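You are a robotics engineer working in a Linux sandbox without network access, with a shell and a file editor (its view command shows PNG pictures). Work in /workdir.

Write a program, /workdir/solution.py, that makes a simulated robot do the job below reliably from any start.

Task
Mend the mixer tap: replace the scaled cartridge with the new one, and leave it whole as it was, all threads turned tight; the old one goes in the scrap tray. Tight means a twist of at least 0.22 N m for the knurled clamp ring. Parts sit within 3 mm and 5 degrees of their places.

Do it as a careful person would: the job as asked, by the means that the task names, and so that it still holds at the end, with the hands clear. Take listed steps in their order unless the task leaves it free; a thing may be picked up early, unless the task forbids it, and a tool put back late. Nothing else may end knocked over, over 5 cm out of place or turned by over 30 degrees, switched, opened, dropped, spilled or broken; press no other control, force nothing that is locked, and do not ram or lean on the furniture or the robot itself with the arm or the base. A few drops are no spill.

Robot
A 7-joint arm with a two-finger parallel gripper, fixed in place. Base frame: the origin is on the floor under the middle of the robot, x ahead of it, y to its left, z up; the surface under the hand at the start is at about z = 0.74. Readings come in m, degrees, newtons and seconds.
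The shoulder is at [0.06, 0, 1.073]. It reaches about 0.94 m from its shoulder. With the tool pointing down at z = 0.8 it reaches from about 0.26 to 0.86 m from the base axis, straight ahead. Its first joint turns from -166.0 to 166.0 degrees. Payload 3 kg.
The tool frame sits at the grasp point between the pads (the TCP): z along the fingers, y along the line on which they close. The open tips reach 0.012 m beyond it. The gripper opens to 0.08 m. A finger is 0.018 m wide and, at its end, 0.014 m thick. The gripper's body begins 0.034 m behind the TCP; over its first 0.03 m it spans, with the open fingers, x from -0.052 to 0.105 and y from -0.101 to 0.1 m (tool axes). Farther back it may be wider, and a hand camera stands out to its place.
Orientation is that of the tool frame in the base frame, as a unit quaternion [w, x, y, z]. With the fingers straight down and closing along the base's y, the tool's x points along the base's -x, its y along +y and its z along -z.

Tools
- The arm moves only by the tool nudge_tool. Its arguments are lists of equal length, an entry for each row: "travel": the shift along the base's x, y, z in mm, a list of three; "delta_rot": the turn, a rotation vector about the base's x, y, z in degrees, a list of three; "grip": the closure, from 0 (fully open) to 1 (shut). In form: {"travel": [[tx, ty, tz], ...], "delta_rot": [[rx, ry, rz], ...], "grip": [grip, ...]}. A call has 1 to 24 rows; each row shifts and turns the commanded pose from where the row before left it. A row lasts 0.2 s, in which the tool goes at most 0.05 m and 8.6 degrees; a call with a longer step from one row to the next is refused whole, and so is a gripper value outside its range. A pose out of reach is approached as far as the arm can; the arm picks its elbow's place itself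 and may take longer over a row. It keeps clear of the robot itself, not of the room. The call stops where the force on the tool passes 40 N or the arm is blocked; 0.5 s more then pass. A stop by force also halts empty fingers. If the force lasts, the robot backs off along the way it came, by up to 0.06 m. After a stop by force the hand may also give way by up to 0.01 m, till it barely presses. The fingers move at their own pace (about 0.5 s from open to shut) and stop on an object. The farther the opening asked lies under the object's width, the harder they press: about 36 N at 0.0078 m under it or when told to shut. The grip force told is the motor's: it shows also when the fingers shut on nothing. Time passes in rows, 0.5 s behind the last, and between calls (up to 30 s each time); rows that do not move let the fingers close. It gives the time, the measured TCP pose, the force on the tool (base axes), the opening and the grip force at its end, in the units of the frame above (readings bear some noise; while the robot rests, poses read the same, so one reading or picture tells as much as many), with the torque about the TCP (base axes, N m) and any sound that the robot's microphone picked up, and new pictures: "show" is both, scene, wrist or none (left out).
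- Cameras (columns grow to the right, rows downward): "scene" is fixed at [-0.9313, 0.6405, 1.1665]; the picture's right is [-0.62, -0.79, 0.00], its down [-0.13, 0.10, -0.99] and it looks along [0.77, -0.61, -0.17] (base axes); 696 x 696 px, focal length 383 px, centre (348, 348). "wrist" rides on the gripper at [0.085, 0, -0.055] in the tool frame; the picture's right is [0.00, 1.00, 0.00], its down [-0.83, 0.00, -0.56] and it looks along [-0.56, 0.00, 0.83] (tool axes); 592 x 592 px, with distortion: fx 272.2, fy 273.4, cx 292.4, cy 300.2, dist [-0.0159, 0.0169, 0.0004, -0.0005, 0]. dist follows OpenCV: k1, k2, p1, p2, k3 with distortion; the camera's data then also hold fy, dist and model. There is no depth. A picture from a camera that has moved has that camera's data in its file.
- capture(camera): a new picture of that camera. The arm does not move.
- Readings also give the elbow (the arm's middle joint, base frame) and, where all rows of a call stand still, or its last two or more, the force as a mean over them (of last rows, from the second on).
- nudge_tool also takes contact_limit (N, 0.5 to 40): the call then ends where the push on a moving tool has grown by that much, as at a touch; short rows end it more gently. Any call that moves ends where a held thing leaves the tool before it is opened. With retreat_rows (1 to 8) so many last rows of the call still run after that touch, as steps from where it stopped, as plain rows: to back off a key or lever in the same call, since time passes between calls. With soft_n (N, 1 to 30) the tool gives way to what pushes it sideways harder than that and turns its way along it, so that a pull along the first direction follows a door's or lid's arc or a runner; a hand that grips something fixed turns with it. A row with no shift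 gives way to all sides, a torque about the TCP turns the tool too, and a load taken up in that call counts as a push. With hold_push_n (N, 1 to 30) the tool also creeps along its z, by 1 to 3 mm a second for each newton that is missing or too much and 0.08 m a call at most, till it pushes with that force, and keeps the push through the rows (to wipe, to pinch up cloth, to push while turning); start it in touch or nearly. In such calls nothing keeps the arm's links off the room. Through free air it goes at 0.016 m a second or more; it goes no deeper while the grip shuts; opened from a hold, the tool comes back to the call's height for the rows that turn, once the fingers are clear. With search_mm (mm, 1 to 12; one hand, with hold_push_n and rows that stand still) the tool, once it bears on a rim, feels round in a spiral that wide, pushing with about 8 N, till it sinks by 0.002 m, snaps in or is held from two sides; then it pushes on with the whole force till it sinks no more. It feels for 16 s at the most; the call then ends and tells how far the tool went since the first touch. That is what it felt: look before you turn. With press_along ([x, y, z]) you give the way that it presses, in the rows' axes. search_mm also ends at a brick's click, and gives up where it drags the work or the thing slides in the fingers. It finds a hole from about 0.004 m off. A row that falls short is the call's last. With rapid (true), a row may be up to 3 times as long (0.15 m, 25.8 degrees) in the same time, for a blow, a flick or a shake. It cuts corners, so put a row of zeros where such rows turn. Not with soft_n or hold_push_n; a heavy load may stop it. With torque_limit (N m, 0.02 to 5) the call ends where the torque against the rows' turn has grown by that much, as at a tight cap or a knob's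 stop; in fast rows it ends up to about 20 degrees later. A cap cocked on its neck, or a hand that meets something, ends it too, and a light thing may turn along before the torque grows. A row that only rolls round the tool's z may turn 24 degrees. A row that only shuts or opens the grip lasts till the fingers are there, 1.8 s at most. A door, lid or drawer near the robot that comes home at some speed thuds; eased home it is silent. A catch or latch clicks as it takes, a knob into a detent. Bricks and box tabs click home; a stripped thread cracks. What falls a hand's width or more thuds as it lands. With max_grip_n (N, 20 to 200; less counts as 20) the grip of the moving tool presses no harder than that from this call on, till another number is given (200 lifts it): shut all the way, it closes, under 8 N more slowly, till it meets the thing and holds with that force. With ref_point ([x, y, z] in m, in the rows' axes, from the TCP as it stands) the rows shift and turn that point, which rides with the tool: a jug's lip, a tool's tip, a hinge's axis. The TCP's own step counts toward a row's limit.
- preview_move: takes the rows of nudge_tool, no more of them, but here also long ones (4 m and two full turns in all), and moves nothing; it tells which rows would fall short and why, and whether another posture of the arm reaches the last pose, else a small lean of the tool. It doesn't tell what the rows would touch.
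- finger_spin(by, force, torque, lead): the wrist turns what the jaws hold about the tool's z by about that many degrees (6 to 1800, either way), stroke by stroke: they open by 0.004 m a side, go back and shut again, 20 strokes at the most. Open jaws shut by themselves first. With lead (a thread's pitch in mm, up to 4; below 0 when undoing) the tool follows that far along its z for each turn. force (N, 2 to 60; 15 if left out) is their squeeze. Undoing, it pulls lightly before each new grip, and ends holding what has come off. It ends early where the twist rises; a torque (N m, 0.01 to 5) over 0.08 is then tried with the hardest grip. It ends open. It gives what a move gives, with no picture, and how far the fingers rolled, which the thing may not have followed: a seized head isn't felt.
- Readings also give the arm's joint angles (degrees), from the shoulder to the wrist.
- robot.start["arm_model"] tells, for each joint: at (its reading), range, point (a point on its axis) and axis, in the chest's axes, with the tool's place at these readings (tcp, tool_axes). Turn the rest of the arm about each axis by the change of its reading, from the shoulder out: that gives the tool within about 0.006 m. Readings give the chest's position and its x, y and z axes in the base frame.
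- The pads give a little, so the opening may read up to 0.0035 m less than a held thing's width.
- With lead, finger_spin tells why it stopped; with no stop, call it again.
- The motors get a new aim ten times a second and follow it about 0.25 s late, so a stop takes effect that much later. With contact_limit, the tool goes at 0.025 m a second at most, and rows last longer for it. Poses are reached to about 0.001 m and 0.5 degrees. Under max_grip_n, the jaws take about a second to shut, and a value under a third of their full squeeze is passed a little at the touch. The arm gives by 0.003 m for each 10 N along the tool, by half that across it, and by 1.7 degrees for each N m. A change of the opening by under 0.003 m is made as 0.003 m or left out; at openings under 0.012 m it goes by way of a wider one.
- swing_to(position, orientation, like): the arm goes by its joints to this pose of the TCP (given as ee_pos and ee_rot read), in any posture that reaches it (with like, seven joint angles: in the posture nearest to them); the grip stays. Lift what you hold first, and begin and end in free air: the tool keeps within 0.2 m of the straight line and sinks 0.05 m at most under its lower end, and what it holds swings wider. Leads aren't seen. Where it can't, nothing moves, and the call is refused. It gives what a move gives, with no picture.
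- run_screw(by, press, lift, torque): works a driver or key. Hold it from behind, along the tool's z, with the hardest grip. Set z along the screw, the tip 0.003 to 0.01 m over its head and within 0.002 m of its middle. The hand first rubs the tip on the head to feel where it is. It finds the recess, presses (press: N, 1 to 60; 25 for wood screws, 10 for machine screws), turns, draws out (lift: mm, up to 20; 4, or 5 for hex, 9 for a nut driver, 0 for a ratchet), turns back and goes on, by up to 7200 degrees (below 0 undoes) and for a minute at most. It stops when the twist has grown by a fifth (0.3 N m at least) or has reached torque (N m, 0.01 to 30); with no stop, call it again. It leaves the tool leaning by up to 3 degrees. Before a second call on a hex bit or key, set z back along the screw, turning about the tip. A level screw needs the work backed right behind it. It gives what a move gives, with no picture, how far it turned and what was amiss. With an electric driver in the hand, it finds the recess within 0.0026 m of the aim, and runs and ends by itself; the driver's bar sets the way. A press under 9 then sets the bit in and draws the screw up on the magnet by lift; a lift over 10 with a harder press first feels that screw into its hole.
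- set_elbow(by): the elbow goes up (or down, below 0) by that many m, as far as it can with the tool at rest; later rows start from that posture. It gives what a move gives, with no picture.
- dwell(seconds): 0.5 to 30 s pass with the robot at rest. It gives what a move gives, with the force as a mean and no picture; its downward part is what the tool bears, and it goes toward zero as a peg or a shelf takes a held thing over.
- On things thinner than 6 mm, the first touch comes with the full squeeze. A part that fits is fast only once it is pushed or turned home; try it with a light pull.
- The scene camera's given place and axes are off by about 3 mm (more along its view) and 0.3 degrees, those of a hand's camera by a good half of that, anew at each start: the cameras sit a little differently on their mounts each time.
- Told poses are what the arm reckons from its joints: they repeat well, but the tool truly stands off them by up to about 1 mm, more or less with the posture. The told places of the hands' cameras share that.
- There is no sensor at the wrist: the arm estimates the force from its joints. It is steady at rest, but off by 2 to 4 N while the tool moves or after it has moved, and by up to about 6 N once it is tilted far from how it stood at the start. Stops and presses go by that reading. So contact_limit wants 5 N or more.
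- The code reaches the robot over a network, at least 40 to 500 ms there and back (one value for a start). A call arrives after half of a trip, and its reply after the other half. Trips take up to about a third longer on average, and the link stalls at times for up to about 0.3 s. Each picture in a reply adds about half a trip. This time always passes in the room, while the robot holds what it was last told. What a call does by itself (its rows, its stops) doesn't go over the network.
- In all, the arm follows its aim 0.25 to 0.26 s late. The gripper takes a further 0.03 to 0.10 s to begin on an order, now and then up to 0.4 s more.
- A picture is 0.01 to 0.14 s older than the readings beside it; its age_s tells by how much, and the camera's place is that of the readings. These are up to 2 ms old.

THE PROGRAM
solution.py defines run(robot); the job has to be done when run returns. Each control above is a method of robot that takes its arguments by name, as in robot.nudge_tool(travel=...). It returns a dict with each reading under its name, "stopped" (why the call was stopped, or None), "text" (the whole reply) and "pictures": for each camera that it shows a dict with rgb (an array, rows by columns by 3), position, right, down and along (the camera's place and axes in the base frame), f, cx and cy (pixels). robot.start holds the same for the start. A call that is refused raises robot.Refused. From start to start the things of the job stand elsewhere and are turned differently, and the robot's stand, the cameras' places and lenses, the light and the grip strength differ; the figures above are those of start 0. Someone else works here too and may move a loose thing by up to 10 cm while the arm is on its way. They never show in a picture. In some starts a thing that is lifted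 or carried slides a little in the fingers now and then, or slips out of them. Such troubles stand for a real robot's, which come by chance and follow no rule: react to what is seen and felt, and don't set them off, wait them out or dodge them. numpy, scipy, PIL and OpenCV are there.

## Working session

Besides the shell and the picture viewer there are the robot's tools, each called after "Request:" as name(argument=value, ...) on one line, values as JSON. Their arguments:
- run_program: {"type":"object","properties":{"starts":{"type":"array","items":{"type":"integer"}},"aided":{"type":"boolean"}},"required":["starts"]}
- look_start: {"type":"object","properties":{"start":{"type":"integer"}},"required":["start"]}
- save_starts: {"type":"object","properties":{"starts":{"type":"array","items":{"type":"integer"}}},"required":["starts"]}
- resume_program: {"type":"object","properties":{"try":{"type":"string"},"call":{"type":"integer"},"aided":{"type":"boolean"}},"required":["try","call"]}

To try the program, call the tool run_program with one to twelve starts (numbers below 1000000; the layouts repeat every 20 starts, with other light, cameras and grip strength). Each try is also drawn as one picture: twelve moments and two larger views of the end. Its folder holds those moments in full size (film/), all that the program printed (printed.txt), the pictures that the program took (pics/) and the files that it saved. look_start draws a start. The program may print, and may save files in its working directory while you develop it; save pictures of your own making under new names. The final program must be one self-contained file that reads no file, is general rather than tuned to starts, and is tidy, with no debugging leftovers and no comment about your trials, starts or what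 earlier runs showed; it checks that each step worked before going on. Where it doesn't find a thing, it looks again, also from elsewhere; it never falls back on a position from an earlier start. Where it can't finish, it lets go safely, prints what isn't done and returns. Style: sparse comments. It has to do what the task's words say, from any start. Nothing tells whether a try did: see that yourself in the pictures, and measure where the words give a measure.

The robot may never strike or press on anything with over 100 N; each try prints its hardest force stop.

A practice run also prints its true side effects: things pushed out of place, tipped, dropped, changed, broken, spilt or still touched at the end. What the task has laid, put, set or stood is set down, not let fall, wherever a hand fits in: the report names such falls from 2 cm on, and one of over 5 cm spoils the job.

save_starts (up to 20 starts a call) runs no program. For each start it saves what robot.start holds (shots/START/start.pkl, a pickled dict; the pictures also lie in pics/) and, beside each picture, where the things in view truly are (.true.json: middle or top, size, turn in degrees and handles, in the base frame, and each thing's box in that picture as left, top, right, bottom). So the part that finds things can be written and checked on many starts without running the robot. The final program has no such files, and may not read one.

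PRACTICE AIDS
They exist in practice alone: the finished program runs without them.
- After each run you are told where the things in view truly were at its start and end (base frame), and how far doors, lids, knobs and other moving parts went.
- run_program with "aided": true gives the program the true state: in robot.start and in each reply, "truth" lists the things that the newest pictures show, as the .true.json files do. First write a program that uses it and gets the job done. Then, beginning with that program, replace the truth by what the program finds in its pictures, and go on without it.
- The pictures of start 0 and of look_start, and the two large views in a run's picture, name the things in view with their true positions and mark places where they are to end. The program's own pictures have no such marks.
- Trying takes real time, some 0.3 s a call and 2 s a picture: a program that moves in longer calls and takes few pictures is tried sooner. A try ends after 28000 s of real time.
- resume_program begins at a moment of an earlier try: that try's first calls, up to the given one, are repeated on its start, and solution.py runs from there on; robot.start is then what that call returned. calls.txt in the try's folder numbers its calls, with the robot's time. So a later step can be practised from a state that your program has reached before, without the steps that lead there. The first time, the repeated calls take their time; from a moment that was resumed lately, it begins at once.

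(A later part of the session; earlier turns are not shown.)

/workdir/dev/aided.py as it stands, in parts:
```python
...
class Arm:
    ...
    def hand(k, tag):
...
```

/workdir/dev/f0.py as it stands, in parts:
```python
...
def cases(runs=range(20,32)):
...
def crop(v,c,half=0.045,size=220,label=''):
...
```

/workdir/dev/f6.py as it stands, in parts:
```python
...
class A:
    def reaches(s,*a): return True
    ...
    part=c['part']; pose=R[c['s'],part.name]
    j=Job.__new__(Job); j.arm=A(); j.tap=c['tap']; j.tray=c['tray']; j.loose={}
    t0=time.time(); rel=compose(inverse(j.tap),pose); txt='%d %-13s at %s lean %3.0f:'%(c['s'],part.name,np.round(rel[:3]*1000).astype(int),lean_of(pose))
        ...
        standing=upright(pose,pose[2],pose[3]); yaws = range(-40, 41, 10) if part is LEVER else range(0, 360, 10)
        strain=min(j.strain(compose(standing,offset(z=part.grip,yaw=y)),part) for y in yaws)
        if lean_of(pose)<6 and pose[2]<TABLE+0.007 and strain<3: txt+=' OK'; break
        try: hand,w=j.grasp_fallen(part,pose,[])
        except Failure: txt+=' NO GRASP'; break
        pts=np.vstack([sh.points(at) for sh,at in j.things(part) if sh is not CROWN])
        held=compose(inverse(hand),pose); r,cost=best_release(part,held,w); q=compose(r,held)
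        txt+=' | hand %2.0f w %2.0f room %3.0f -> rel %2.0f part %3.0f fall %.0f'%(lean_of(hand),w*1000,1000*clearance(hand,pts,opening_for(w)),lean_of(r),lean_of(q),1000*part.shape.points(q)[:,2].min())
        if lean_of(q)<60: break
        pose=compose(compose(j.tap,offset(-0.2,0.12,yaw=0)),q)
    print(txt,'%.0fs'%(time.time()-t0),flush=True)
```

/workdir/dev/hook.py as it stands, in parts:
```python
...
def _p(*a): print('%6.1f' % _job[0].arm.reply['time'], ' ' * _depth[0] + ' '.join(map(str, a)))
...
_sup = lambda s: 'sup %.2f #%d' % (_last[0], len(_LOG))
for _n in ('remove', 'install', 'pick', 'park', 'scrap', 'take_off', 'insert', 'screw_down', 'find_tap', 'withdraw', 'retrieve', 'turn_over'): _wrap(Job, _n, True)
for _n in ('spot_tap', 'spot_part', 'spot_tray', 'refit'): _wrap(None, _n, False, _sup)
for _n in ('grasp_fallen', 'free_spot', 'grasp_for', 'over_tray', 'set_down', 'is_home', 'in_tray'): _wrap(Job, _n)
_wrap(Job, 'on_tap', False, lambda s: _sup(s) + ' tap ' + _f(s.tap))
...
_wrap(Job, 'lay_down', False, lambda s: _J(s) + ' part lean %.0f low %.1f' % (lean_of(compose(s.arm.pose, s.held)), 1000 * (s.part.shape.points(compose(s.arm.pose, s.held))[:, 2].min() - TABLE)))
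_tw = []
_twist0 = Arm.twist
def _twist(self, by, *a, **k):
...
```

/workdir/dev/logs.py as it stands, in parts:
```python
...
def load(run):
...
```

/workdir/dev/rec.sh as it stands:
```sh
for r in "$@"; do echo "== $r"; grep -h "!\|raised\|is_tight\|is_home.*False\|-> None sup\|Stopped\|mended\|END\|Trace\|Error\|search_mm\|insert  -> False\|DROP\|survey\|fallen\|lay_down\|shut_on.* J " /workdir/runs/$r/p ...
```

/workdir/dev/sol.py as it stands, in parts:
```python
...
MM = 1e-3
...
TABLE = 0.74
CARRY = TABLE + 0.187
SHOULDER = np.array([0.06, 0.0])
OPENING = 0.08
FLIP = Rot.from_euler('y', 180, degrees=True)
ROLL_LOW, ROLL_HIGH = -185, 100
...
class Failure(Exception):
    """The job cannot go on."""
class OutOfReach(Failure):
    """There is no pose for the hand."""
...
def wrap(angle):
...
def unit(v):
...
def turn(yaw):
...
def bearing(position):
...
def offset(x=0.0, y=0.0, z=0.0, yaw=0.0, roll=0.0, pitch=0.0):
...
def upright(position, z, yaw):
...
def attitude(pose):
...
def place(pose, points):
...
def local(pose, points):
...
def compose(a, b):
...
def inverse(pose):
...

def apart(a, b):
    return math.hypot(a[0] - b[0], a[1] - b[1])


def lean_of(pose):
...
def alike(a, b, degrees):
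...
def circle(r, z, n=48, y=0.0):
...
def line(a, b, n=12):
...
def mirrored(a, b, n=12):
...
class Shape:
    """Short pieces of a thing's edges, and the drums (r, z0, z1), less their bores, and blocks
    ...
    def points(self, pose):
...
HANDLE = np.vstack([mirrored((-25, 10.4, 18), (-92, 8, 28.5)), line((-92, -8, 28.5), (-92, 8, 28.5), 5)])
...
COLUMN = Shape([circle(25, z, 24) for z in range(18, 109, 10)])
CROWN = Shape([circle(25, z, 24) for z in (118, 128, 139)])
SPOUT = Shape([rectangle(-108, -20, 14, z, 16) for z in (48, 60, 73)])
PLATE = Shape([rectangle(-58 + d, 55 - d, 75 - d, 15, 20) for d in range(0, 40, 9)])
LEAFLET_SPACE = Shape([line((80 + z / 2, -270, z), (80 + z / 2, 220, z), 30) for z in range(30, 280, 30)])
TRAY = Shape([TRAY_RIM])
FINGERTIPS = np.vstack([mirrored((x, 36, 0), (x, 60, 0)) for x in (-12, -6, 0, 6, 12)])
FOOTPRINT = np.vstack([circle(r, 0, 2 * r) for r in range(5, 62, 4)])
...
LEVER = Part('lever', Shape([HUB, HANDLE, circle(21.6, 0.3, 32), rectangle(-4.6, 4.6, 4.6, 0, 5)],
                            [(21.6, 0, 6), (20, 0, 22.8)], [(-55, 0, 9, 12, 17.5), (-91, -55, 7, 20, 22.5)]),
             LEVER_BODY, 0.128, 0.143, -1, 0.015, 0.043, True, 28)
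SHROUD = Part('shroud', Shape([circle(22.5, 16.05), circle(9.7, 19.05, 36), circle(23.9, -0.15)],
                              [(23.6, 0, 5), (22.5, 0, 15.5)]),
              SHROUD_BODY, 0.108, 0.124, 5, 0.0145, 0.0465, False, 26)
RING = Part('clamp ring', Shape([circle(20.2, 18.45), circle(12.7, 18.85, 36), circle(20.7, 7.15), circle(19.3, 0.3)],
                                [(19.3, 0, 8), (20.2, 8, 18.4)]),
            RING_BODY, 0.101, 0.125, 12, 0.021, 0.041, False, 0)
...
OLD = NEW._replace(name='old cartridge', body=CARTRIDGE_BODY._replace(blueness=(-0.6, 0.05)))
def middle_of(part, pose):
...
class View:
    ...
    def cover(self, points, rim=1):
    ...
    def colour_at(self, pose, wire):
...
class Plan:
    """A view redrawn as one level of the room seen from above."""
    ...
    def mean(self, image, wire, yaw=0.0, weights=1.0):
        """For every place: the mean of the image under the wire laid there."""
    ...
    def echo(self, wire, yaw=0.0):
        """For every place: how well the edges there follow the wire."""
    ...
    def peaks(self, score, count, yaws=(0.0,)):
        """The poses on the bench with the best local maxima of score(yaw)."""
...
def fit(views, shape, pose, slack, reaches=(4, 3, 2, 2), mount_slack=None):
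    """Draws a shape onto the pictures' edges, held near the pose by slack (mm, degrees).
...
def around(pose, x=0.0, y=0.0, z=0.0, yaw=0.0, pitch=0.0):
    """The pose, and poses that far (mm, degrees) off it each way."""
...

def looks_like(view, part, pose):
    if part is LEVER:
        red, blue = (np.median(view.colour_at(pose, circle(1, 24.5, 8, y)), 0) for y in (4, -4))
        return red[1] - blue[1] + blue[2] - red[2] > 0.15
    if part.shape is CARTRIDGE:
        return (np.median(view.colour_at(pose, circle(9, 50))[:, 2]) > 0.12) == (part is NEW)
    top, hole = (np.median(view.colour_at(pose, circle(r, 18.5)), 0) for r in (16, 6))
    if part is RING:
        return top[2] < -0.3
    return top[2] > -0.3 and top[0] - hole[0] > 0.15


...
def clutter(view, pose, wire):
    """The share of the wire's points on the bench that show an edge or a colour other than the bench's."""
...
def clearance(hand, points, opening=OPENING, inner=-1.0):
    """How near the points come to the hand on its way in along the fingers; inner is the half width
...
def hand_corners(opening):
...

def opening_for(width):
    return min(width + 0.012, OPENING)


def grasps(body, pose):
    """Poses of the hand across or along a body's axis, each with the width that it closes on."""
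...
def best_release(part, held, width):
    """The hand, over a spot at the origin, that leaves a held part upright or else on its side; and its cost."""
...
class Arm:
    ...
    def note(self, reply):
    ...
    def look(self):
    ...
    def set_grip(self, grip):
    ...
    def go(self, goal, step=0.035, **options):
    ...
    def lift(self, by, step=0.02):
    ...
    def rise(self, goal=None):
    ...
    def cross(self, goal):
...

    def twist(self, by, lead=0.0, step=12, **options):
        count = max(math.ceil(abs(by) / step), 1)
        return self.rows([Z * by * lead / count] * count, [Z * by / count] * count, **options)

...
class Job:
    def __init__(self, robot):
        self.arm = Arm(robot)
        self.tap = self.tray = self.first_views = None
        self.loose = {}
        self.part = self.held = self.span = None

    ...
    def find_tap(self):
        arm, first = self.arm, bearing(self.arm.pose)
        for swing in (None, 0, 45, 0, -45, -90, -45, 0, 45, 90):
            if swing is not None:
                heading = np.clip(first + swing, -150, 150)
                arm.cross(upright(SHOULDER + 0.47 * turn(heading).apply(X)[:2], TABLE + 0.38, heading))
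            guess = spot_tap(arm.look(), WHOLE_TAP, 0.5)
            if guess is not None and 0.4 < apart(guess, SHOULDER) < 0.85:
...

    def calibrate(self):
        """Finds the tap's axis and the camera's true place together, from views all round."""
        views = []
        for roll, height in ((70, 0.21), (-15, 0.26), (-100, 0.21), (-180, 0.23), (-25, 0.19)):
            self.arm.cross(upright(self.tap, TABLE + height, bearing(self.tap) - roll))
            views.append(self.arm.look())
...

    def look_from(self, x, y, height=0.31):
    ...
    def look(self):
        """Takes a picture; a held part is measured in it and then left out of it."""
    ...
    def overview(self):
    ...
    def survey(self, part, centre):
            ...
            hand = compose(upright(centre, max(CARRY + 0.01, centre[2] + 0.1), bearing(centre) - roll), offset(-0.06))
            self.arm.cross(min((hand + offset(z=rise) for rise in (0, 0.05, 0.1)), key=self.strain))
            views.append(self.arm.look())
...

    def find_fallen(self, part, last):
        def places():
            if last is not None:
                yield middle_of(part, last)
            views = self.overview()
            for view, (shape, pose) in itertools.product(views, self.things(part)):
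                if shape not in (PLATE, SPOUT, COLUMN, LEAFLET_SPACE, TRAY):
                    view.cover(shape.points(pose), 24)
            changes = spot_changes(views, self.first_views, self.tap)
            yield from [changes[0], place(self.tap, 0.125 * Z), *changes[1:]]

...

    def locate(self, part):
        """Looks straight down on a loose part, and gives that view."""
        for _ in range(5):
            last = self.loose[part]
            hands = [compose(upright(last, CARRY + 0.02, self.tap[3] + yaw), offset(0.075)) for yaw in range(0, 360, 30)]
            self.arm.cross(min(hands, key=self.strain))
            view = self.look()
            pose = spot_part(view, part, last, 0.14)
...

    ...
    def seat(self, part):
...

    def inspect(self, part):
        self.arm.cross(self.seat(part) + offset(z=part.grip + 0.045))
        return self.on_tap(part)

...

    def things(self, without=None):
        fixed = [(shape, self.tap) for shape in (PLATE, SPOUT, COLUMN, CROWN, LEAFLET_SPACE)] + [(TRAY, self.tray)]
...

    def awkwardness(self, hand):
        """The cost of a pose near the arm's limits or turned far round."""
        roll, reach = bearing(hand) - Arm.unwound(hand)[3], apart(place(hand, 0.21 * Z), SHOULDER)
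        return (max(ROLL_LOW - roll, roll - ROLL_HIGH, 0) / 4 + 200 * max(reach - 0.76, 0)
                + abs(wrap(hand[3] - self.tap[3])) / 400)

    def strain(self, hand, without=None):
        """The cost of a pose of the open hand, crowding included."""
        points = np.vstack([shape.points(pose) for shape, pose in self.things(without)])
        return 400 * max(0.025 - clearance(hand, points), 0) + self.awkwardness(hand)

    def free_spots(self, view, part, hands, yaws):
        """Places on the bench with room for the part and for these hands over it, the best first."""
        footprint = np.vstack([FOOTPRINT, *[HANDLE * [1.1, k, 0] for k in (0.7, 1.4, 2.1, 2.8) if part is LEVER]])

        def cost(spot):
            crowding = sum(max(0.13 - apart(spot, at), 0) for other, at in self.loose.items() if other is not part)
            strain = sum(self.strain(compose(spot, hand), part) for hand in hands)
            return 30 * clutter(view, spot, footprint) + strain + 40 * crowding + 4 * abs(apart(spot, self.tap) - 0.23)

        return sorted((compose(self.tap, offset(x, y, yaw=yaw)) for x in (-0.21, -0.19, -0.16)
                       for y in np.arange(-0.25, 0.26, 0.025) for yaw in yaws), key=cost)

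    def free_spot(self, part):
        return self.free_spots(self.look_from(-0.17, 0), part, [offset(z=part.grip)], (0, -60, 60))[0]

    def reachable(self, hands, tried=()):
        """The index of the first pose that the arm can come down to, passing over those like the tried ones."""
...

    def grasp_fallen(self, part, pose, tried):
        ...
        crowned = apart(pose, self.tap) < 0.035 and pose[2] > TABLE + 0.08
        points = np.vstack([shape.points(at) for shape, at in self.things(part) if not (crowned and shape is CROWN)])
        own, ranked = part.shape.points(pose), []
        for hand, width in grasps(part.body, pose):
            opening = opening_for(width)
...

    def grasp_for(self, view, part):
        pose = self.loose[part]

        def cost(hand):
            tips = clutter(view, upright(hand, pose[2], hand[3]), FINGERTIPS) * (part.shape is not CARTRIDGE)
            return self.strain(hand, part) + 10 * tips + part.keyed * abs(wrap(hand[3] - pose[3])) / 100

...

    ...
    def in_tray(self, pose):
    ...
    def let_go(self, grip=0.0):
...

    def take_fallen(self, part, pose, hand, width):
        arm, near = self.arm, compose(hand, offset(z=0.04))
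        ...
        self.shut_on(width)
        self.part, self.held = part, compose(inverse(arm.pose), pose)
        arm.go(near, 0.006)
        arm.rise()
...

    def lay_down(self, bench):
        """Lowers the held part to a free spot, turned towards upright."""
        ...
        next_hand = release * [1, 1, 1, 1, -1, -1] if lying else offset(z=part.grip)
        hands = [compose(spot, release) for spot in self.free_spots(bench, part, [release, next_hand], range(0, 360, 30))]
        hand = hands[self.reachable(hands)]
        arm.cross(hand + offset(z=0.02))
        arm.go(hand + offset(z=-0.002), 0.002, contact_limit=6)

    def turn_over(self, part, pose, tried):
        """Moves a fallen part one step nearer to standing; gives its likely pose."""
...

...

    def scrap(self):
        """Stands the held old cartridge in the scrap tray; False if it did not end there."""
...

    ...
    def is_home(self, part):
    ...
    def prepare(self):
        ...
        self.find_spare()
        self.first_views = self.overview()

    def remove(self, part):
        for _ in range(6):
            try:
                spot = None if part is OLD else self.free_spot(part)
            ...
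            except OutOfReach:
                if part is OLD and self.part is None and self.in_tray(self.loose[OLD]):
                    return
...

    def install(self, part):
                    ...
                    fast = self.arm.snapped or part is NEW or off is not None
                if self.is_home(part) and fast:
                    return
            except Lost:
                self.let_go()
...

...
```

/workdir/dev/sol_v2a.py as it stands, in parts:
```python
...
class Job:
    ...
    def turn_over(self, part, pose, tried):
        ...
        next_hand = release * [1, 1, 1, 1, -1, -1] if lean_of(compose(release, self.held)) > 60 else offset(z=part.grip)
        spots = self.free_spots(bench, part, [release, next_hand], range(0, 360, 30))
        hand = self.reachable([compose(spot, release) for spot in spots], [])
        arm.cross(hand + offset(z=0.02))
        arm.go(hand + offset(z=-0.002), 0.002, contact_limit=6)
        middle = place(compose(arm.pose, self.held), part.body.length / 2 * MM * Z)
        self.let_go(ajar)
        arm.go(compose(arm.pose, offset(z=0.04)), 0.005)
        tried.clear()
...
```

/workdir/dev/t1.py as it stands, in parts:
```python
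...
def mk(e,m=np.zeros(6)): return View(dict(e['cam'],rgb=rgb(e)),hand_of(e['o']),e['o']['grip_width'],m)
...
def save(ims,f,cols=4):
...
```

```bash
cd /workdir/dev && cat > ed.py <<'EOF'
s=open('/workdir/dev/sol.py').read()
def rep(a,b,n=1):
    global s
    assert s.count(a)==n,(s.count(a),a); s=s.replace(a,b)
def between(a,b,new):
    global s
    i=s.index(a); j=s.index(b,i); s=s[:i]+new+s[j:]
def done(): open('/workdir/dev/sol.py','w').write(s)
EOF
python3 - <<'EOF'
from ed import *
rep("""LEAFLET_SPACE = Shape([line((80 + z / 2, -270, z), (80 + z / 2, 220, z), 30) for z in range(30, 280, 30)])
""","""LEAFLET_FOOT = line((0, -230, 0), (0, 230, 0), 60)
LEAFLET_RIM = Shape([LEAFLET_FOOT, mirrored((0, 210, 0), (96, 210, 265), 20)])
LEAFLET = Shape([line((0.36 * z, -250, z), (0.36 * z, 250, z), 40) for z in range(5, 270, 20)])
""")
rep("""def looks_like(view, part, pose):""","""def spot_leaflet(views, tap):
    \"\"\"The middle of the front foot of the leaflet that stands near the tap, or None.\"\"\"
    plans = [Plan(view, tap, 0.45, TABLE, 3 * MM) for view in views]
    paper = [np.clip(plan.colour[..., 1] - view.backdrop[1], 0, 0.2) * plan.seen for plan, view in zip(plans, views)]
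    inner, outer = LEAFLET_FOOT + 8 * X, np.vstack([LEAFLET_FOOT - 8 * X, mirrored((0, 235, 0), (25, 240, 0))])

    def score(yaw):
        return sum(plan.echo(LEAFLET_FOOT, yaw) + 3 * (plan.mean(pale, inner, yaw) - plan.mean(pale, outer, yaw))
                   for plan, pale in zip(plans, paper))

    seeds = [seed for peak in plans[0].peaks(score, 2, tap[3] + np.arange(-44, 45, 2.0)) for seed in around(peak, y=20)]
    pose, support = max((fit(views, LEAFLET_RIM, seed, (4, 15, 0, 2, 0, 0), (8, 6, 4, 2)) for seed in seeds),
                        key=lambda result: result[1])
    return pose if support > 0.3 else None


def looks_like(view, part, pose):""")
rep("""    top, hole = (np.median(view.colour_at(pose, circle(r, 18.5)), 0) for r in (16, 6))
    if part is RING:
        return top[2] < -0.3
    return top[2] > -0.3 and top[0] - hole[0] > 0.15
""","""    top, hole = (view.colour_at(pose, circle(r, 18.5)) for r in (16, 6))
    brass, glare = top[:, 2] < -0.3, top[:, 0] > 5.4
    if part is RING:
        return np.mean(brass | glare) > 0.5
    return np.mean(brass) < 0.5 and np.median(top[:, 0]) - np.median(hole[:, 0]) > 0.15
""")
rep("""        self.tap = self.tray = self.first_views = None
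        self.loose = {}
""","""        self.tap = self.tray = self.leaflet = self.first_views = None
        self.fitted, self.loose = [OLD, RING, SHROUD, LEVER], {}
""")
rep("""            for view, (shape, pose) in itertools.product(views, self.things(part)):
                if shape not in (PLATE, SPOUT, COLUMN, LEAFLET_SPACE, TRAY):
                    view.cover(shape.points(pose), 24)
""","""            known = [(other.shape, pose) for other, pose in self.loose.items() if other is not part]
            for view, (shape, pose) in itertools.product(views, [(CROWN, self.tap), *known]):
                view.cover(shape.points(pose), 24)
""")
between("    def things(self","    def awkwardness","""    def obstacles(self, without=None):
        things = [(PLATE, self.tap), (SPOUT, self.tap), (COLUMN, self.tap), (TRAY, self.tray), (LEAFLET, self.leaflet)]
        parts = {**self.loose, **{part: self.seat(part) for part in self.fitted}}
        things += [(part.shape, pose) for part, pose in parts.items() if part is not without]
        return np.vstack([shape.points(pose) for shape, pose in things if pose is not None])

""")
rep("""        return (max(ROLL_LOW - roll, roll - ROLL_HIGH, 0) / 4 + 200 * max(reach - 0.76, 0)
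                + abs(wrap(hand[3] - self.tap[3])) / 400)
""","""        cramped = min(0.44, apart(hand, SHOULDER)) - reach
        return (max(ROLL_LOW - roll, roll - ROLL_HIGH, 0) / 4 + 200 * max(reach - 0.76, cramped, 0)
                + abs(wrap(hand[3] - self.tap[3])) / 400)
""")
rep("""        points = np.vstack([shape.points(pose) for shape, pose in self.things(without)])
        return 400 * max(0.025 - clearance(hand, points), 0) + self.awkwardness(hand)
""","""        return 400 * max(0.025 - clearance(hand, self.obstacles(without)), 0) + self.awkwardness(hand)
""")
rep("""        points = np.vstack([shape.points(at) for shape, at in self.things(part) if not (crowned and shape is CROWN)])
        own, ranked = part.shape.points(pose), []
""","""        points, own, ranked = self.obstacles(part), part.shape.points(pose), []
""")
rep("""        self.first_views = self.overview()
""","""        self.first_views = self.overview()
        self.leaflet = spot_leaflet(self.first_views, self.tap)
""")
rep("""    def remove(self, part):
""","""    def remove(self, part):
        self.fitted.remove(part)
""")
rep("""                if self.is_home(part) and fast:
""","""                if self.is_home(part) and fast:
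                    self.fitted.append(part)
""")
between("        for _ in range(5):\n            last = self.loose[part]","            view = self.look()","""        self.arm.straighten()
        for attempt in range(5):
            last = self.loose[part]
            ahead = offset(0.075 - 0.02 * max(attempt - 1, 0))
            hands = [compose(upright(last, CARRY + 0.02, self.tap[3] + yaw), ahead) for yaw in range(0, 360, 30)]
            self.arm.cross(min(hands, key=self.strain))
""")
rep("""        views = []
        for roll in (90, 0, -90, -180):
""","""        self.arm.straighten()
        views = []
        for roll in (90, 0, -90, -180):
""")
rep("""    def inspect(self, part):
""","""    def inspect(self, part):
        self.arm.straighten()
""")
rep("""                heading = np.clip(first + swing, -150, 150)
                arm.cross(upright(SHOULDER + 0.47 * turn(heading).apply(X)[:2], TABLE + 0.38, heading))
""","""                arm.cross(lookout(np.clip(first + swing, -150, 150)))
""")
rep("""def apart(a, b):""","""def lookout(heading):
    return upright(SHOULDER + 0.47 * turn(heading).apply(X)[:2], TABLE + 0.38, heading)


def apart(a, b):""")
rep("""    def twist(self, by""","""    def straighten(self):
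        \"\"\"Takes a contorted arm back to its usual posture, high over the bench.\"\"\"
        _, _, upper_arm, _, forearm, _, _ = self.reply['joint angles']
        if max(abs(upper_arm), abs(forearm)) > 75:
            goal = lookout(bearing(self.pose))
            self.lift(goal[2] - self.pose[2], 0.035)
            self.go(goal)
            x, y, z, w = (attitude(goal) * FLIP).as_quat()
            with suppress(self.robot.Refused):
                self.note(self.robot.swing_to(position=goal[:3].tolist(), orientation=[w, x, y, z],
                                              like=[goal[3], 0, 0, 115, 0, 65, 0]))

    def twist(self, by""")
done()
EOF
cat > f7.py <<'EOF'
from f0 import *
import sol
f0=sol.fit; S=[]
def fit2(*a,**k):
    r=f0(*a,**k); S.append(r[1]); return r
sol.fit=fit2
for s in range(20,32):
    L=load(f'021_start{s}'); T={}
    for e in L: T.update(e['T'])
    ref=[e for e in L if e['tag']=='ref']; tap=ref[0]['tap']; t=T['mixer tap leaflet']
    true=compose(upright(t['centre'],TABLE,t['yaw']+90),offset(-0.0965)); t0=time.time(); S.clear()
    q=spot_leaflet([mk(e,e['mount']) for e in ref],tap)
    print(s,None if q is None else compose(inverse(true),q)[[0,1,3]]*[1000,1000,1],np.round(S,2),'%.1fs'%(time.time()-t0))
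EOF
OMP_NUM_THREADS=1 python3 f7.py
```

```text
20 [ 5.07 -1.49  0.15] [0.62 0.58 0.56 0.55 0.54 0.55] 1.7s
21 [ 4.71 -2.3  -0.14] [0.66 0.54 0.66 0.66 0.66 0.58] 1.6s
22 [ 5.49 -4.08  0.11] [0.62 0.65 0.59 0.63 0.49 0.64] 1.6s
23 [ 4.65 -2.13  0.01] [0.64 0.61 0.72 0.72 0.72 0.57] 1.7s
24 [ 3.82  1.01 -0.35] [0.59 0.56 0.65 0.59 0.62 0.58] 1.6s
25 [  3.8   -0.76 360.49] [0.7  0.61 0.7  0.55 0.54 0.61] 1.6s
26 [3.59 3.89 0.23] [0.47 0.44 0.51 0.51 0.47 0.41] 1.6s
27 [ 6.34 -2.82 -0.57] [0.64 0.62 0.62 0.61 0.55 0.64] 1.6s
28 [4.25 0.61 0.17] [0.57 0.49 0.65 0.65 0.65 0.54] 1.6s
29 [ 1.88  0.01 -0.45] [0.69 0.69 0.63 0.59 0.62 0.69] 1.6s
30 [ 4.08  1.39 -0.26] [0.57 0.6  0.65 0.59 0.57 0.61] 1.6s
31 [-2.28 -5.47  1.33] [0.65 0.65 0.55 0.59 0.51 0.65] 1.6s
```

```bash
cd /workdir/dev && python3 - <<'EOF'
from ed import *
rep("ahead = offset(0.075 - 0.02 * max(attempt - 1, 0))","ahead = offset(0.075 - 0.015 * attempt)")
done()
s=open('f6.py').read()
s=s.replace("j.loose={}","j.loose={}; j.leaflet=spot_leaflet([mk(e,e['mount']) for e in c['ref']],j.tap); j.fitted={LEVER:[OLD,RING,SHROUD],SHROUD:[OLD,RING],RING:[OLD]}.get(part,[])")
s=s.replace("pts=np.vstack([sh.points(at) for sh,at in j.things(part) if sh is not CROWN])","pts=j.obstacles(part)")
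open('f6.py','w').write(s)
EOF
(OMP_NUM_THREADS=1 timeout 500 python3 f6.py 20 26 > /tmp/p1 2>&1 &  OMP_NUM_THREADS=1 timeout 500 python3 f6.py 26 32 > /tmp/p2 2>&1; wait); cat /tmp/p1 /tmp/p2 | grep -v OK | cut -c1-200
```

```text
20 shroud        at [-119  -14   19] lean 179: | hand 53 w 46 room  12 -> rel 38 part  90 fall 0 | hand  2 w 46 room  68 -> rel 62 part  30 fall 0 5s
20 clamp ring    at [-117   61    1] lean   1: | hand 28 w 41 room  17 -> rel 28 part   0 fall 0 3s
20 old cartridge at [-78 151  19] lean  92: | hand 26 w 24 room  17 -> rel 66 part   1 fall -0 1s
21 lever         at [-100  -76    0] lean   0: | hand 23 w 43 room  -3 -> rel 22 part   1 fall 0 2s
21 shroud        at [-201  -20   26] lean 135: | hand 34 w 46 room   5 -> rel 56 part  51 fall 0 2s
21 clamp ring    at [-38 164  19] lean  80: | hand 27 w 41 room  27 -> rel 38 part  15 fall -0 2s
21 old cartridge at [-135  184   19] lean  93: | hand 31 w 36 room  94 -> rel 56 part   6 fall 1 1s
22 shroud        at [-107  -79    0] lean   1: | hand  4 w 46 room  14 -> rel  2 part   1 fall 0 2s
22 clamp ring    at [-95 -90  11] lean  36: | hand 13 w 41 room   6 -> rel 32 part   1 fall 0 2s
22 old cartridge at [-13  46  34] lean  92: | hand 40 w 68 room   6 -> rel  0 part  90 fall -0 | hand 33 w 36 room  66 -> rel 54 part   3 fall -0 3s
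22 new cartridge at [ 14 176  19] lean  93: | hand  7 w 36 room  39 -> rel  2 part  90 fall 0 | hand 33 w 36 room  82 -> rel 54 part   3 fall -0 2s
23 lever         at [-127 -105   22] lean  93: | hand 26 w 43 room  19 -> rel 52 part  15 fall 4 2s
23 shroud        at [-53 119  19] lean 178: | hand 51 w 46 room  26 -> rel 38 part  90 fall 0 | hand 36 w 46 room  67 -> rel 56 part   1 fall 1 5s
23 clamp ring    at [-137  -44    1] lean   1: | hand 32 w 41 room  16 -> rel 32 part   1 fall -0 3s
23 new cartridge at [ 24 109  20] lean  94: | hand  4 w 68 room  11 -> rel  0 part  90 fall -0 | hand 23 w 24 room  75 -> rel 66 part   1 fall -0 2s
24 lever         at [-109  -33    0] lean   1: | hand 28 w 43 room  -1 -> rel 26 part   1 fall 0 2s
24 clamp ring    at [-70 148  20] lean 180: | hand 52 w 40 room  44 -> rel 38 part  90 fall 0 | hand 20 w 41 room  53 -> rel 60 part  17 fall 0 5s
24 old cartridge at [ -80 -104   20] lean  93: | hand  5 w 36 room  12 -> rel  2 part  90 fall -0 | hand 32 w 36 room   7 -> rel 44 part  14 fall 13 2s
24 new cartridge at [-71 202  31] lean  92: | hand 45 w 36 room  22 -> rel 36 part  12 fall 0 2s
25 lever         at [ -92 -126   17] lean  51: NO GRASP 2s
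25 shroud        at [-66 -80  27] lean 140: | hand 33 w 46 room   4 -> rel 64 part 108 fall 1 | hand 60 w 46 room  30 -> rel 38 part  10 fall 0 4s
25 clamp ring    at [-43 325  21] lean  92: | hand 35 w 41 room 197 -> rel 56 part   1 fall -0 2s
25 old cartridge at [-221   30   21] lean  93: | hand 16 w 24 room 115 -> rel 66 part  11 fall 0 1s
25 new cartridge at [ 10 202  18] lean  92: | hand 44 w 24 room  24 -> rel 48 part   0 fall -0 1s
26 lever         at [-164  -39   24] lean 174: | hand 31 w 43 room  22 -> rel 62 part  90 fall 0 | hand 47 w 43 room  63 -> rel 52 part   0 fall 0 5s
26 shroud        at [-66  85  27] lean 144: | hand 20 w 46 room   7 -> rel 40 part 103 fall 0 | hand 18 w 46 room  72 -> rel 62 part  30 fall 0 4s
26 clamp ring    at [-52 -56  16] lean   1: | hand 18 w 41 room   6 -> rel 18 part   0 fall 0 5s
26 old cartridge at [ -89 -118   19] lean  92: | hand  3 w 68 room  17 -> rel  0 part  90 fall -0 | hand 15 w 24 room  59 -> rel 66 part  11 fall 0 2s
26 new cartridge at [-10 211  19] lean  93: | hand  6 w 36 room  24 -> rel  8 part  90 fall 0 | hand 13 w 24 room  75 -> rel 66 part  11 fall 0 2s
27 lever         at [-69 -61  13] lean  22: | hand 48 w 43 room   0 -> rel 26 part   1 fall -0 3s
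27 shroud        at [-45  55  17] lean   1: | hand 23 w 46 room   7 -> rel 22 part   1 fall 0 6s
27 old cartridge at [ -68 -100   19] lean  92: | hand  2 w 68 room  12 -> rel  0 part  90 fall 0 | hand 34 w 36 room  62 -> rel 54 part   3 fall 0 2s
27 new cartridge at [-124  144   19] lean  92: | hand  2 w 68 room  22 -> rel  0 part  90 fall 0 | hand 37 w 36 room   8 -> rel 38 part  15 fall 1 2s
28 lever         at [-108 -153   25] lean 175: | hand 25 w 43 room   8 -> rel 66 part  98 fall 0 | hand 56 w 43 room 108 -> rel 42 part   0 fall -0 7s
28 shroud        at [-188  -56   19] lean 179: | hand 33 w 46 room  52 -> rel 56 part  91 fall 0 | hand 36 w 46 room  20 -> rel 36 part  22 fall 0 5s
28 clamp ring    at [-76 118  21] lean  92: | hand 26 w 41 room  57 -> rel 58 part   9 fall -0 2s
28 old cartridge at [ 3 -2 96] lean  19: | hand  2 w 24 room  20 -> rel 16 part   1 fall 0 3s
29 lever         at [-43 249  28] lean 171: | hand 31 w 43 room  60 -> rel 52 part  90 fall 0 | hand 38 w 43 room  87 -> rel 38 part  90 fall 0 | hand 38 w 43 room  85 -> rel 38 part  90 fall 0 | hand
29 shroud        at [-159  138   18] lean 179: | hand 53 w 46 room  82 -> rel 38 part  90 fall 0 | hand 35 w 46 room  20 -> rel 36 part  22 fall 0 4s
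29 clamp ring    at [-119  132    5] lean  20: | hand 12 w 41 room  32 -> rel  8 part   0 fall 0 2s
29 old cartridge at [-126   19   18] lean  91: | hand 46 w 36 room   1 -> rel 46 part  91 fall -0 | hand 34 w 36 room  77 -> rel 54 part   3 fall -0 2s
29 new cartridge at [101 243  18] lean  93: | hand 17 w 24 room  31 -> rel 18 part  90 fall 0 | hand 33 w 36 room  40 -> rel 54 part   3 fall 0 2s
30 lever         at [-110   96   -1] lean   1: | hand 18 w 43 room  19 -> rel 18 part   0 fall -0 2s
30 shroud        at [-162  132   17] lean 179: | hand 51 w 46 room  47 -> rel 38 part  90 fall 0 | hand 40 w 46 room  19 -> rel 38 part  15 fall 0 4s
30 old cartridge at [-44 123  20] lean  93: | hand 21 w 36 room   5 -> rel 58 part  14 fall 1 1s
30 new cartridge at [ 7 92 17] lean  92: NO GRASP 1s
31 lever         at [-75  60   9] lean  27: | hand 25 w 43 room   2 -> rel 22 part   0 fall -0 2s
31 shroud        at [-93 -21  19] lean 179: | hand 53 w 46 room   0 -> rel 38 part  90 fall 0 | hand 35 w 46 room  18 -> rel 36 part  22 fall 0 5s
31 clamp ring    at [-39 -96   0] lean   1: | hand  2 w 41 room  11 -> rel  2 part   0 fall 0 3s
31 old cartridge at [110 171  17] lean  91: NO GRASP 1s
31 new cartridge at [ 60 151  18] lean  92: | hand 50 w 36 room   0 -> rel 52 part  90 fall 0 | hand 27 w 36 room  13 -> rel 48 part  15 fall 20 2s
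```

```bash
cd /workdir/dev && python3 - <<'EOF'
from ed import *
between("    def reachable(self","    def grasp_for(self","""    def reachable(self, options, tried=()):
        \"\"\"Of options (cost, hand, ...), the cheapest that the arm can come down to and that is unlike the tried
        hands, or None.\"\"\"
        tried = list(tried)
        for option in sorted(options, key=lambda entry: entry[0]):
            hand = option[1]
            if len(tried) < 60 and not any(apart(hand, other) < 0.04 and alike(hand, other, 12) for other in tried):
                if self.arm.reaches(compose(hand, offset(z=0.04)), hand):
                    return option[1:]
                tried.append(hand)
        return None

    def grasp_fallen(self, part, pose, tried):
        \"\"\"The grasp that has room and lets the part be turned farthest upright, and the width it closes on.\"\"\"
        crowned = apart(pose, self.tap) < 0.035 and pose[2] > TABLE + 0.08
        points, own, options = self.obstacles(part), part.shape.points(pose), []
        for hand, width in grasps(part.body, pose):
            opening = opening_for(width)
            if grounded(hand, opening) or clearance(hand, own, opening, width / 2 + 0.004) < 0.001:
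                continue
            room = room_for(hand, points, opening)
            if room > 0.001:
                held = compose(inverse(hand), pose)
                cost = (best_release(part, held, width)[1] + 25000 * max(0.005 - room, 0) + 500 * max(0.02 - room, 0)
                        + 10 * self.awkwardness(hand) - 300 * middle_of(part, held)[2]
                        + lean_of(hand) * (1 if crowned else 0.1))
                options.append((cost, hand, width))
        return self.reachable(options, tried)

    def push_for(self, part, pose, tried):
        \"\"\"Where the shut fingers start a push that brings a hemmed-in part into the open, and their travel.\"\"\"
        points, own, options = self.obstacles(part), part.shape.points(pose), []
        middle, foot = middle_of(part, pose), own[:, 2].min()
        walls = points[points[:, 2] > foot + 0.004]
        for way in turn(np.arange(0, 360, 20)[:, None]).apply(X):
            crowding = sum(max(0.09 - np.linalg.norm(walls - middle - far * way, axis=1).min(), 0) for far in (0.02, 0.05))
            for yaw, pitch, height in itertools.product(range(0, 360, 45), (-25, 0, 25, 50), (0.02, 0.032)):
                hand = compose(upright(middle, foot + height, yaw), offset(pitch=pitch))
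                starts = (hand - offset(*(back * way)) for back in (0.032, 0.04, 0.05, 0.065))
                start = next((start for start in starts if clearance(start, own, 0) > 0.003), None)
                if start is not None and own[:, 2].max() > hand[2] - 0.007:
                    room = min(room_for(step, points, 0) for step in (start, hand, start + offset(*(0.055 * way))))
                    if room > 0.002:
                        cost = 1000 * crowding + 1000 * max(0.01 - room, 0) + 10 * self.awkwardness(hand) + 400 * height
                        options.append((cost + abs(pitch) / 10, start, 0.055 * way))
        return self.reachable(options, tried)

""")
rep("""def opening_for(width):""","""def grounded(hand, opening):
    return place(hand, hand_corners(opening))[:, 2].min() < TABLE + 0.0015


def room_for(hand, points, opening):
    \"\"\"The clearance of a hand that comes straight down and then goes in along its fingers.\"\"\"
    way_in = [compose(hand, offset(z=0.04)) + offset(z=rise) for rise in (0.02, 0.05, 0.09)]
    return min(clearance(step, points, opening) for step in [hand, *way_in])


def opening_for(width):""")
between("    def free_spots(self","    def reachable","""    def free_spots(self, view, part, hands, yaws):
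        \"\"\"Places on the bench, each after the cost of putting the part there with these hands over it.\"\"\"
        footprint = np.vstack([FOOTPRINT, *[HANDLE * [1.1, k, 0] for k in (0.7, 1.4, 2.1, 2.8) if part is LEVER]])
        points = self.obstacles(part)
        for x, y, yaw in itertools.product((-0.21, -0.19, -0.16), np.arange(-0.25, 0.26, 0.025), yaws):
            spot = compose(self.tap, offset(x, y, yaw=yaw))
            crowding = sum(max(0.13 - apart(spot, at), 0) for other, at in self.loose.items() if other is not part)
            strain = sum(self.strain(compose(spot, hand), points) for hand in hands)
            yield 30 * clutter(view, spot, footprint) + strain + 40 * crowding + 4 * abs(apart(spot, self.tap) - 0.23), spot

    def free_spot(self, part):
        spots = self.free_spots(self.look_from(-0.17, 0), part, [offset(z=part.grip)], (0, -60, 60))
        return min(spots, key=lambda entry: entry[0])[1]

""")
between("    def strain(self","    def free_spots","""    def strain(self, hand, obstacles):
        \"\"\"The cost of a pose of the open hand, crowding included.\"\"\"
        return 400 * max(0.025 - clearance(hand, obstacles), 0) + self.awkwardness(hand)

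    def easiest(self, hands):
        return min(hands, key=partial(self.strain, obstacles=self.obstacles()))

""")
rep("self.arm.cross(min((hand + offset(z=rise) for rise in (0, 0.05, 0.1)), key=self.strain))","self.arm.cross(self.easiest(hand + offset(z=rise) for rise in (0, 0.05, 0.1)))")
rep("self.arm.cross(min(hands, key=self.strain))","self.arm.cross(self.easiest(hands))")
rep("""        pose = self.loose[part]

        def cost(hand):""","""        pose, points = self.loose[part], self.obstacles(part)

        def cost(hand):""")
rep("return self.strain(hand, part) + 10 * tips","return self.strain(hand, points) + 10 * tips")
rep("""        hands = [compose(spot, release) for spot in self.free_spots(bench, part, [release, next_hand], range(0, 360, 30))]
        hand = hands[self.reachable(hands)]
        arm.cross(hand + offset(z=0.02))
        arm.go(hand + offset(z=-0.002), 0.002, contact_limit=6)
""","""        spots = self.free_spots(bench, part, [release, next_hand], range(0, 360, 30))
        choice = self.reachable((cost, compose(spot, release)) for cost, spot in spots)
        if choice is None:
            raise Failure(f'there is no place to put the {part.name}')
        arm.cross(choice[0] + offset(z=0.02))
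        arm.go(choice[0] + offset(z=-0.002), 0.002, contact_limit=6)
""")
between("    def turn_over(self","    def scrap(self","""    def back_off(self):
        self.arm.go(compose(self.arm.pose, offset(z=0.04)), 0.005)
        self.arm.rise()
        self.arm.grip = 0.0

    def turn_over(self, part, tried):
        \"\"\"Moves a fallen part one step nearer to standing; False if no grasp has room.\"\"\"
        arm, bench = self.arm, self.look_from(-0.17, 0)
        choice = self.grasp_fallen(part, self.loose[part], tried)
        if choice is None:
            return False
        hand, width = choice
        tried.append(hand)
        arm.grip = ajar = 1 - opening_for(width) / OPENING
        with suppress(Lost):
            self.take_fallen(part, hand, width)
            self.lay_down(bench)
            self.loose[part] = compose(arm.pose, self.held)
            tried.clear()
        self.let_go(ajar)
        self.back_off()
        return True

    def push_free(self, part, tried):
        \"\"\"Pushes a fallen part gently towards open bench; False if the hand cannot get behind it.\"\"\"
        arm, choice = self.arm, self.push_for(part, self.loose[part], tried)
        if choice is None:
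            return False
        start, travel = choice
        tried[:] = [start]
        arm.set_grip(1.0)
        arm.cross(compose(start, offset(z=0.04)))
        if arm.go(start, 0.004, contact_limit=8):
            arm.go(start + offset(*travel), 0.004, contact_limit=8)
            arm.go(arm.pose - offset(*(0.004 * unit(travel))))
            self.loose[part] = self.loose[part] + offset(*(0.8 * travel))
        self.back_off()
        return True

    def retrieve(self, part):
        \"\"\"Finds a part that has fallen and stands it where it can be picked up.\"\"\"
        tried = []
        for _ in range(12):
            self.loose[part] = pose = self.find_fallen(part)
            standing, points = upright(pose, pose[2], pose[3]), self.obstacles(part)
            yaws = range(-40, 41, 10) if part is LEVER else range(0, 360, 10)
            strain = min(self.strain(compose(standing, offset(z=part.grip, yaw=yaw)), points) for yaw in yaws)
            if lean_of(pose) < 6 and pose[2] < TABLE + 0.007 and strain < 3:
                self.loose[part] = standing
                return
            if not (len(tried) < 3 and self.turn_over(part, tried) or self.push_free(part, tried)):
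                break
        raise OutOfReach(f'the {part.name} could not be stood up again')

""")
rep("""    def take_fallen(self, part, pose, hand, width):""","""    def take_fallen(self, part, hand, width):""")
rep("self.part, self.held = part, compose(inverse(arm.pose), pose)\n        arm.go(near","self.part, self.held = part, compose(inverse(arm.pose), self.loose[part])\n        arm.go(near")
rep("""    def find_fallen(self, part, last):
        def places():
            if last is not None:
                yield middle_of(part, last)
""","""    def find_fallen(self, part):
        def places():
            if part in self.loose:
                yield middle_of(part, self.loose[part])
""")
rep("""    \"\"\"There is no pose for the hand.\"\"\"""","""    \"\"\"The hand cannot get at a part.\"\"\"""")
rep("if part is OLD and self.part is None and self.in_tray(self.loose[OLD]):","if part is OLD and self.in_tray(self.loose[OLD]):")
done()
s=open('f6.py').read()
s=s.replace("j.strain(compose(standing,offset(z=part.grip,yaw=y)),part)","j.strain(compose(standing,offset(z=part.grip,yaw=y)),j.obstacles(part))")
s=s.replace("""        try: hand,w=j.grasp_fallen(part,pose,[])
        except Failure: txt+=' NO GRASP'; break
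""","""        g=j.grasp_fallen(part,pose,[])
        if g is None:
            g=j.push_for(part,pose,[])
            if g is None: txt+=' NO PUSH'; break
            txt+=' | PUSH %s lean %.0f z %.0f'%(np.round(turn(-j.tap[3]).apply(g[1])*1000)[:2],lean_of(g[0]),1000*(g[0][2]-TABLE)); pose=pose+offset(*(0.9*g[1])); continue
        hand,w=g
""")
s=s.replace("        if lean_of(q)<60: break\n","        break\n")
open('f6.py','w').write(s)
s=open('hook.py').read()
s=s.replace("('grasp_fallen', 'free_spot'","('grasp_fallen', 'push_for', 'free_spot'").replace("'retrieve', 'turn_over')","'retrieve', 'turn_over', 'push_free')")
s=s.replace("_tw = []\n","""_straighten0 = Arm.straighten
def _straighten(self):
    j = self.reply['joint angles']; _straighten0(self)
    if j != self.reply['joint angles']: _p('straightened', j, '->', self.reply['joint angles'], self.reply['text'][:100] * bool(self.reply['stopped']))
Arm.straighten = _straighten
_tw = []
""")
s=s.replace("('spot_tap', 'spot_part',","('spot_tap', 'spot_leaflet', 'spot_part',")
open('hook.py','w').write(s)
EOF
sed -i 's/\\|DROP\\|/\\|DROP\\|straightened\\|push_for\\|/' rec.sh
(OMP_NUM_THREADS=1 timeout 500 python3 f6.py 20 26 > /tmp/p1 2>&1 &  OMP_NUM_THREADS=1 timeout 500 python3 f6.py 26 32 > /tmp/p2 2>&1; wait); cat /tmp/p1 /tmp/p2 | grep "PUSH\|Error\|line" | cut -c1-200
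```

```text
21 lever         at [-100  -76    0] lean   0: | PUSH [-48.  27.] lean 25 z 32 | hand 18 w 43 room  11 -> rel 18 part   0 fall 0 6s
24 lever         at [-109  -33    0] lean   1: | PUSH [ 48. -27.] lean 50 z 32 NO PUSH 7s
25 lever         at [ -92 -126   17] lean  51: | PUSH [-32.  45.] lean 0 z 20 | PUSH [-53.  14.] lean 0 z 20 | hand 29 w 43 room   5 -> rel 36 part   1 fall 0 8s
27 lever         at [-69 -61  13] lean  22: | PUSH [-55.   5.] lean 50 z 37 | hand 23 w 43 room  14 -> rel 22 part   0 fall 0 7s
29 old cartridge at [-126   19   18] lean  91: NO PUSH 3s
30 new cartridge at [ 7 92 17] lean  92: NO PUSH 3s
31 shroud        at [-93 -21  19] lean 179: NO PUSH 3s
31 old cartridge at [110 171  17] lean  91: NO PUSH 3s
31 new cartridge at [ 60 151  18] lean  92: | PUSH [ 23. -50.] lean 25 z 20 NO PUSH 6s
```

```bash
cd /workdir/dev && cat > f8.py <<'EOF'
from f0 import *
R={}
for k in (20,26): R.update(pickle.load(open(f'/tmp/R{k}.pkl','rb')))
ims=[]
for c in cases([24,29,30,31]):
    part=c['part']
    if (c['s'],part.name[:3]) not in [(24,'lev'),(29,'old'),(30,'new'),(31,'shr'),(31,'old'),(31,'new')]: continue
    pose=R[c['s'],part.name]
    j=Job.__new__(Job); j.tap=c['tap']; j.tray=c['tray']; j.loose={}; j.leaflet=spot_leaflet([mk(e,e['mount']) for e in c['ref']],j.tap); j.fitted={LEVER:[OLD,RING,SHROUD],SHROUD:[OLD,RING],RING:[OLD]}.get(part,[])
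    points, own = j.obstacles(part), part.shape.points(pose); middle, foot = middle_of(part, pose), own[:, 2].min(); out=[]
    for hd in range(0,360,20):
        way=turn(hd+j.tap[3]).apply(X)
        for yaw,pitch,height in itertools.product(range(0,360,45),(-25,0,25,50),(0.02,0.032)):
            hand = compose(upright(middle, foot + height, yaw+j.tap[3]), offset(pitch=pitch))
            starts = (hand - offset(*(back * way)) for back in (0.032, 0.04, 0.05, 0.065))
            start = next((start for start in starts if clearance(start, own, 0) > 0.003), None)
            if start is None: continue
            r=[1000*room_for(step, points, 0) for step in (start, hand, start + offset(*(0.055 * way)))]
            out.append((min(r),hd,yaw,pitch,height,np.round(r),1000*apart(start,hand)))
    out.sort(key=lambda e:-e[0]); print(c['s'],part.name,np.round(local(j.tap,middle)*1000),len(out)); [print('  ',o) for o in out[:3]]
    ims.append(crop(mk(c['close'][1]),middle,0.14,400,'%d %s'%(c['s'],part.name))[0])
save(ims,'/tmp/b.png',3)
EOF
OMP_NUM_THREADS=1 python3 f8.py
```

```text
24 lever [-109.  -34.   12.] 811
   (np.float64(4.843331860770849), 40, 180, 50, 0.032, array([46.,  5., 14.]), 65.0)
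   (np.float64(4.843331860770849), 320, 180, 50, 0.032, array([39.,  5.,  8.]), 64.99999999999999)
   (np.float64(4.843331860770849), 340, 180, 50, 0.032, array([49.,  5., 10.]), 64.99999999999999)
29 old cartridge [-92.  17.  18.] 941
   (np.float64(-2.6264272262194717), 0, 135, 50, 0.032, array([32., -3.,  2.]), 65.00000000000001)
   (np.float64(-2.6264272262194717), 20, 135, 50, 0.032, array([23., -3.,  0.]), 65.0)
   (np.float64(-2.6264272262194717), 40, 135, 50, 0.032, array([ 6., -3., -2.]), 65.00000000000001)
30 new cartridge [41. 94. 16.] 944
   (np.float64(-1.2497498328180452), 0, 270, 0, 0.032, array([11., -1.,  2.]), 65.00000000000004)
   (np.float64(-1.2497498328180452), 340, 270, 0, 0.032, array([32., -1.,  1.]), 65.00000000000001)
   (np.float64(-5.079972048412956), 320, 270, 0, 0.032, array([30., -1., -5.]), 49.99999999999997)
31 shroud [-93. -21.   9.] 1058
   (np.float64(0.4104371257336765), 320, 225, 50, 0.032, array([8., 0., 1.]), 49.99999999999999)
   (np.float64(-0.10830183279253447), 340, 225, 50, 0.032, array([19.,  0., -0.]), 50.00000000000003)
   (np.float64(-0.35473994731505254), 140, 225, 50, 0.032, array([-0.,  0.,  1.]), 49.99999999999999)
31 old cartridge [119. 139.  17.] 939
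   (np.float64(1.6790109100369268), 300, 0, -25, 0.032, array([18.,  2.,  2.]), 65.00000000000006)
   (np.float64(1.6790109100369268), 320, 0, -25, 0.032, array([4., 2., 2.]), 65.0)
   (np.float64(1.6790109100369268), 340, 0, -25, 0.032, array([2., 2., 2.]), 49.99999999999996)
31 new cartridge [ 72. 119.  17.] 934
   (np.float64(10.895075219217452), 280, 135, 50, 0.032, array([25., 11., 14.]), 65.0)
   (np.float64(10.895075219217452), 300, 135, 50, 0.032, array([44., 11., 17.]), 65.00000000000006)
   (np.float64(10.895075219217452), 320, 135, 50, 0.032, array([47., 11., 14.]), 65.0)
```

View /tmp/b.png

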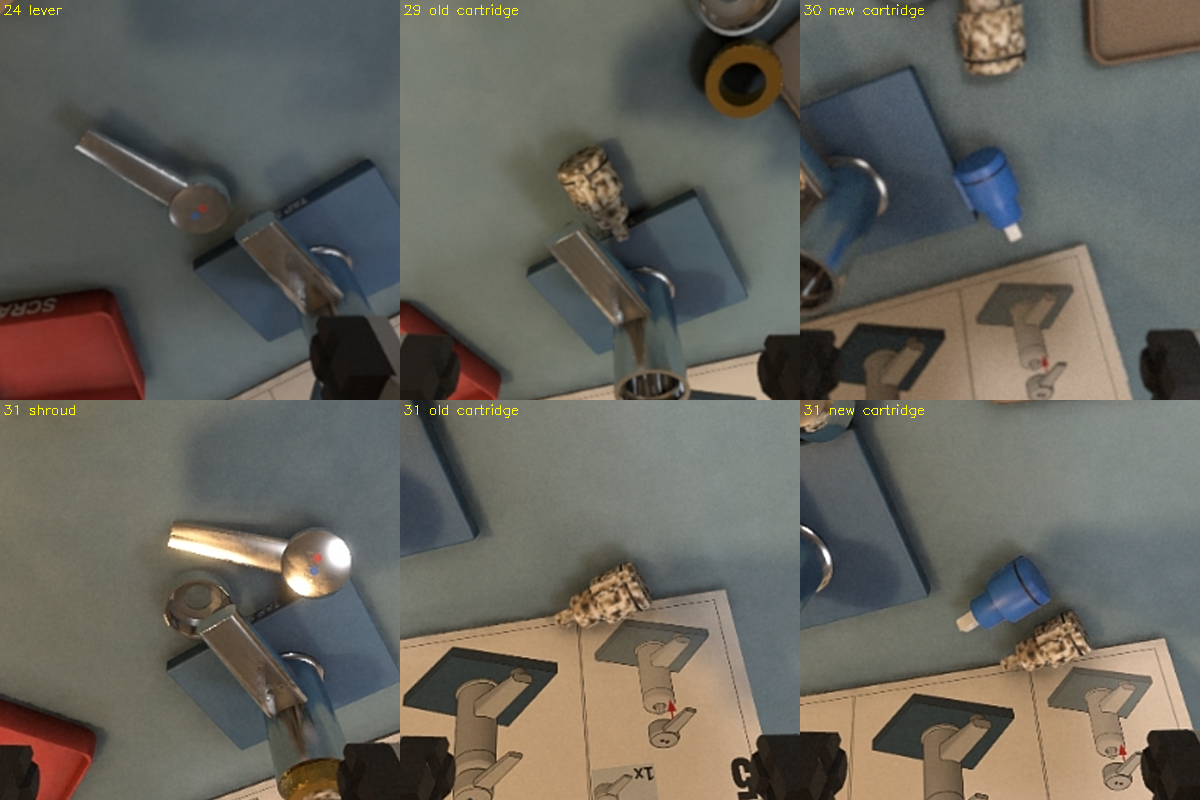

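```bash
cd /workdir && ls runs/022_start20/film runs/022_start21/film | head -40; python3 - <<'EOF'
import cv2,glob
for f in sorted(glob.glob('runs/022_start20/film/*'))[:3]: print(f,cv2.imread(f).shape if f.endswith('png') else '')
EOF
```

```text
runs/022_start20/film:
00_0s.png
01_45s.png
02_78s.png
03_115s.png
04_170s.png
05_236s.png
06_294s.png
07_407s.png
08_562s.png
09_694s.png
10_835s.png
11_945s.png

runs/022_start21/film:
00_0s.png
01_40s.png
02_67s.png
03_121s.png
04_157s.png
05_260s.png
06_337s.png
07_464s.png
08_584s.png
09_808s.png
10_946s.png
11_1050s.png
runs/022_start20/film/00_0s.png (400, 640, 3)
runs/022_start20/film/01_45s.png (400, 640, 3)
runs/022_start20/film/02_78s.png (400, 640, 3)
```

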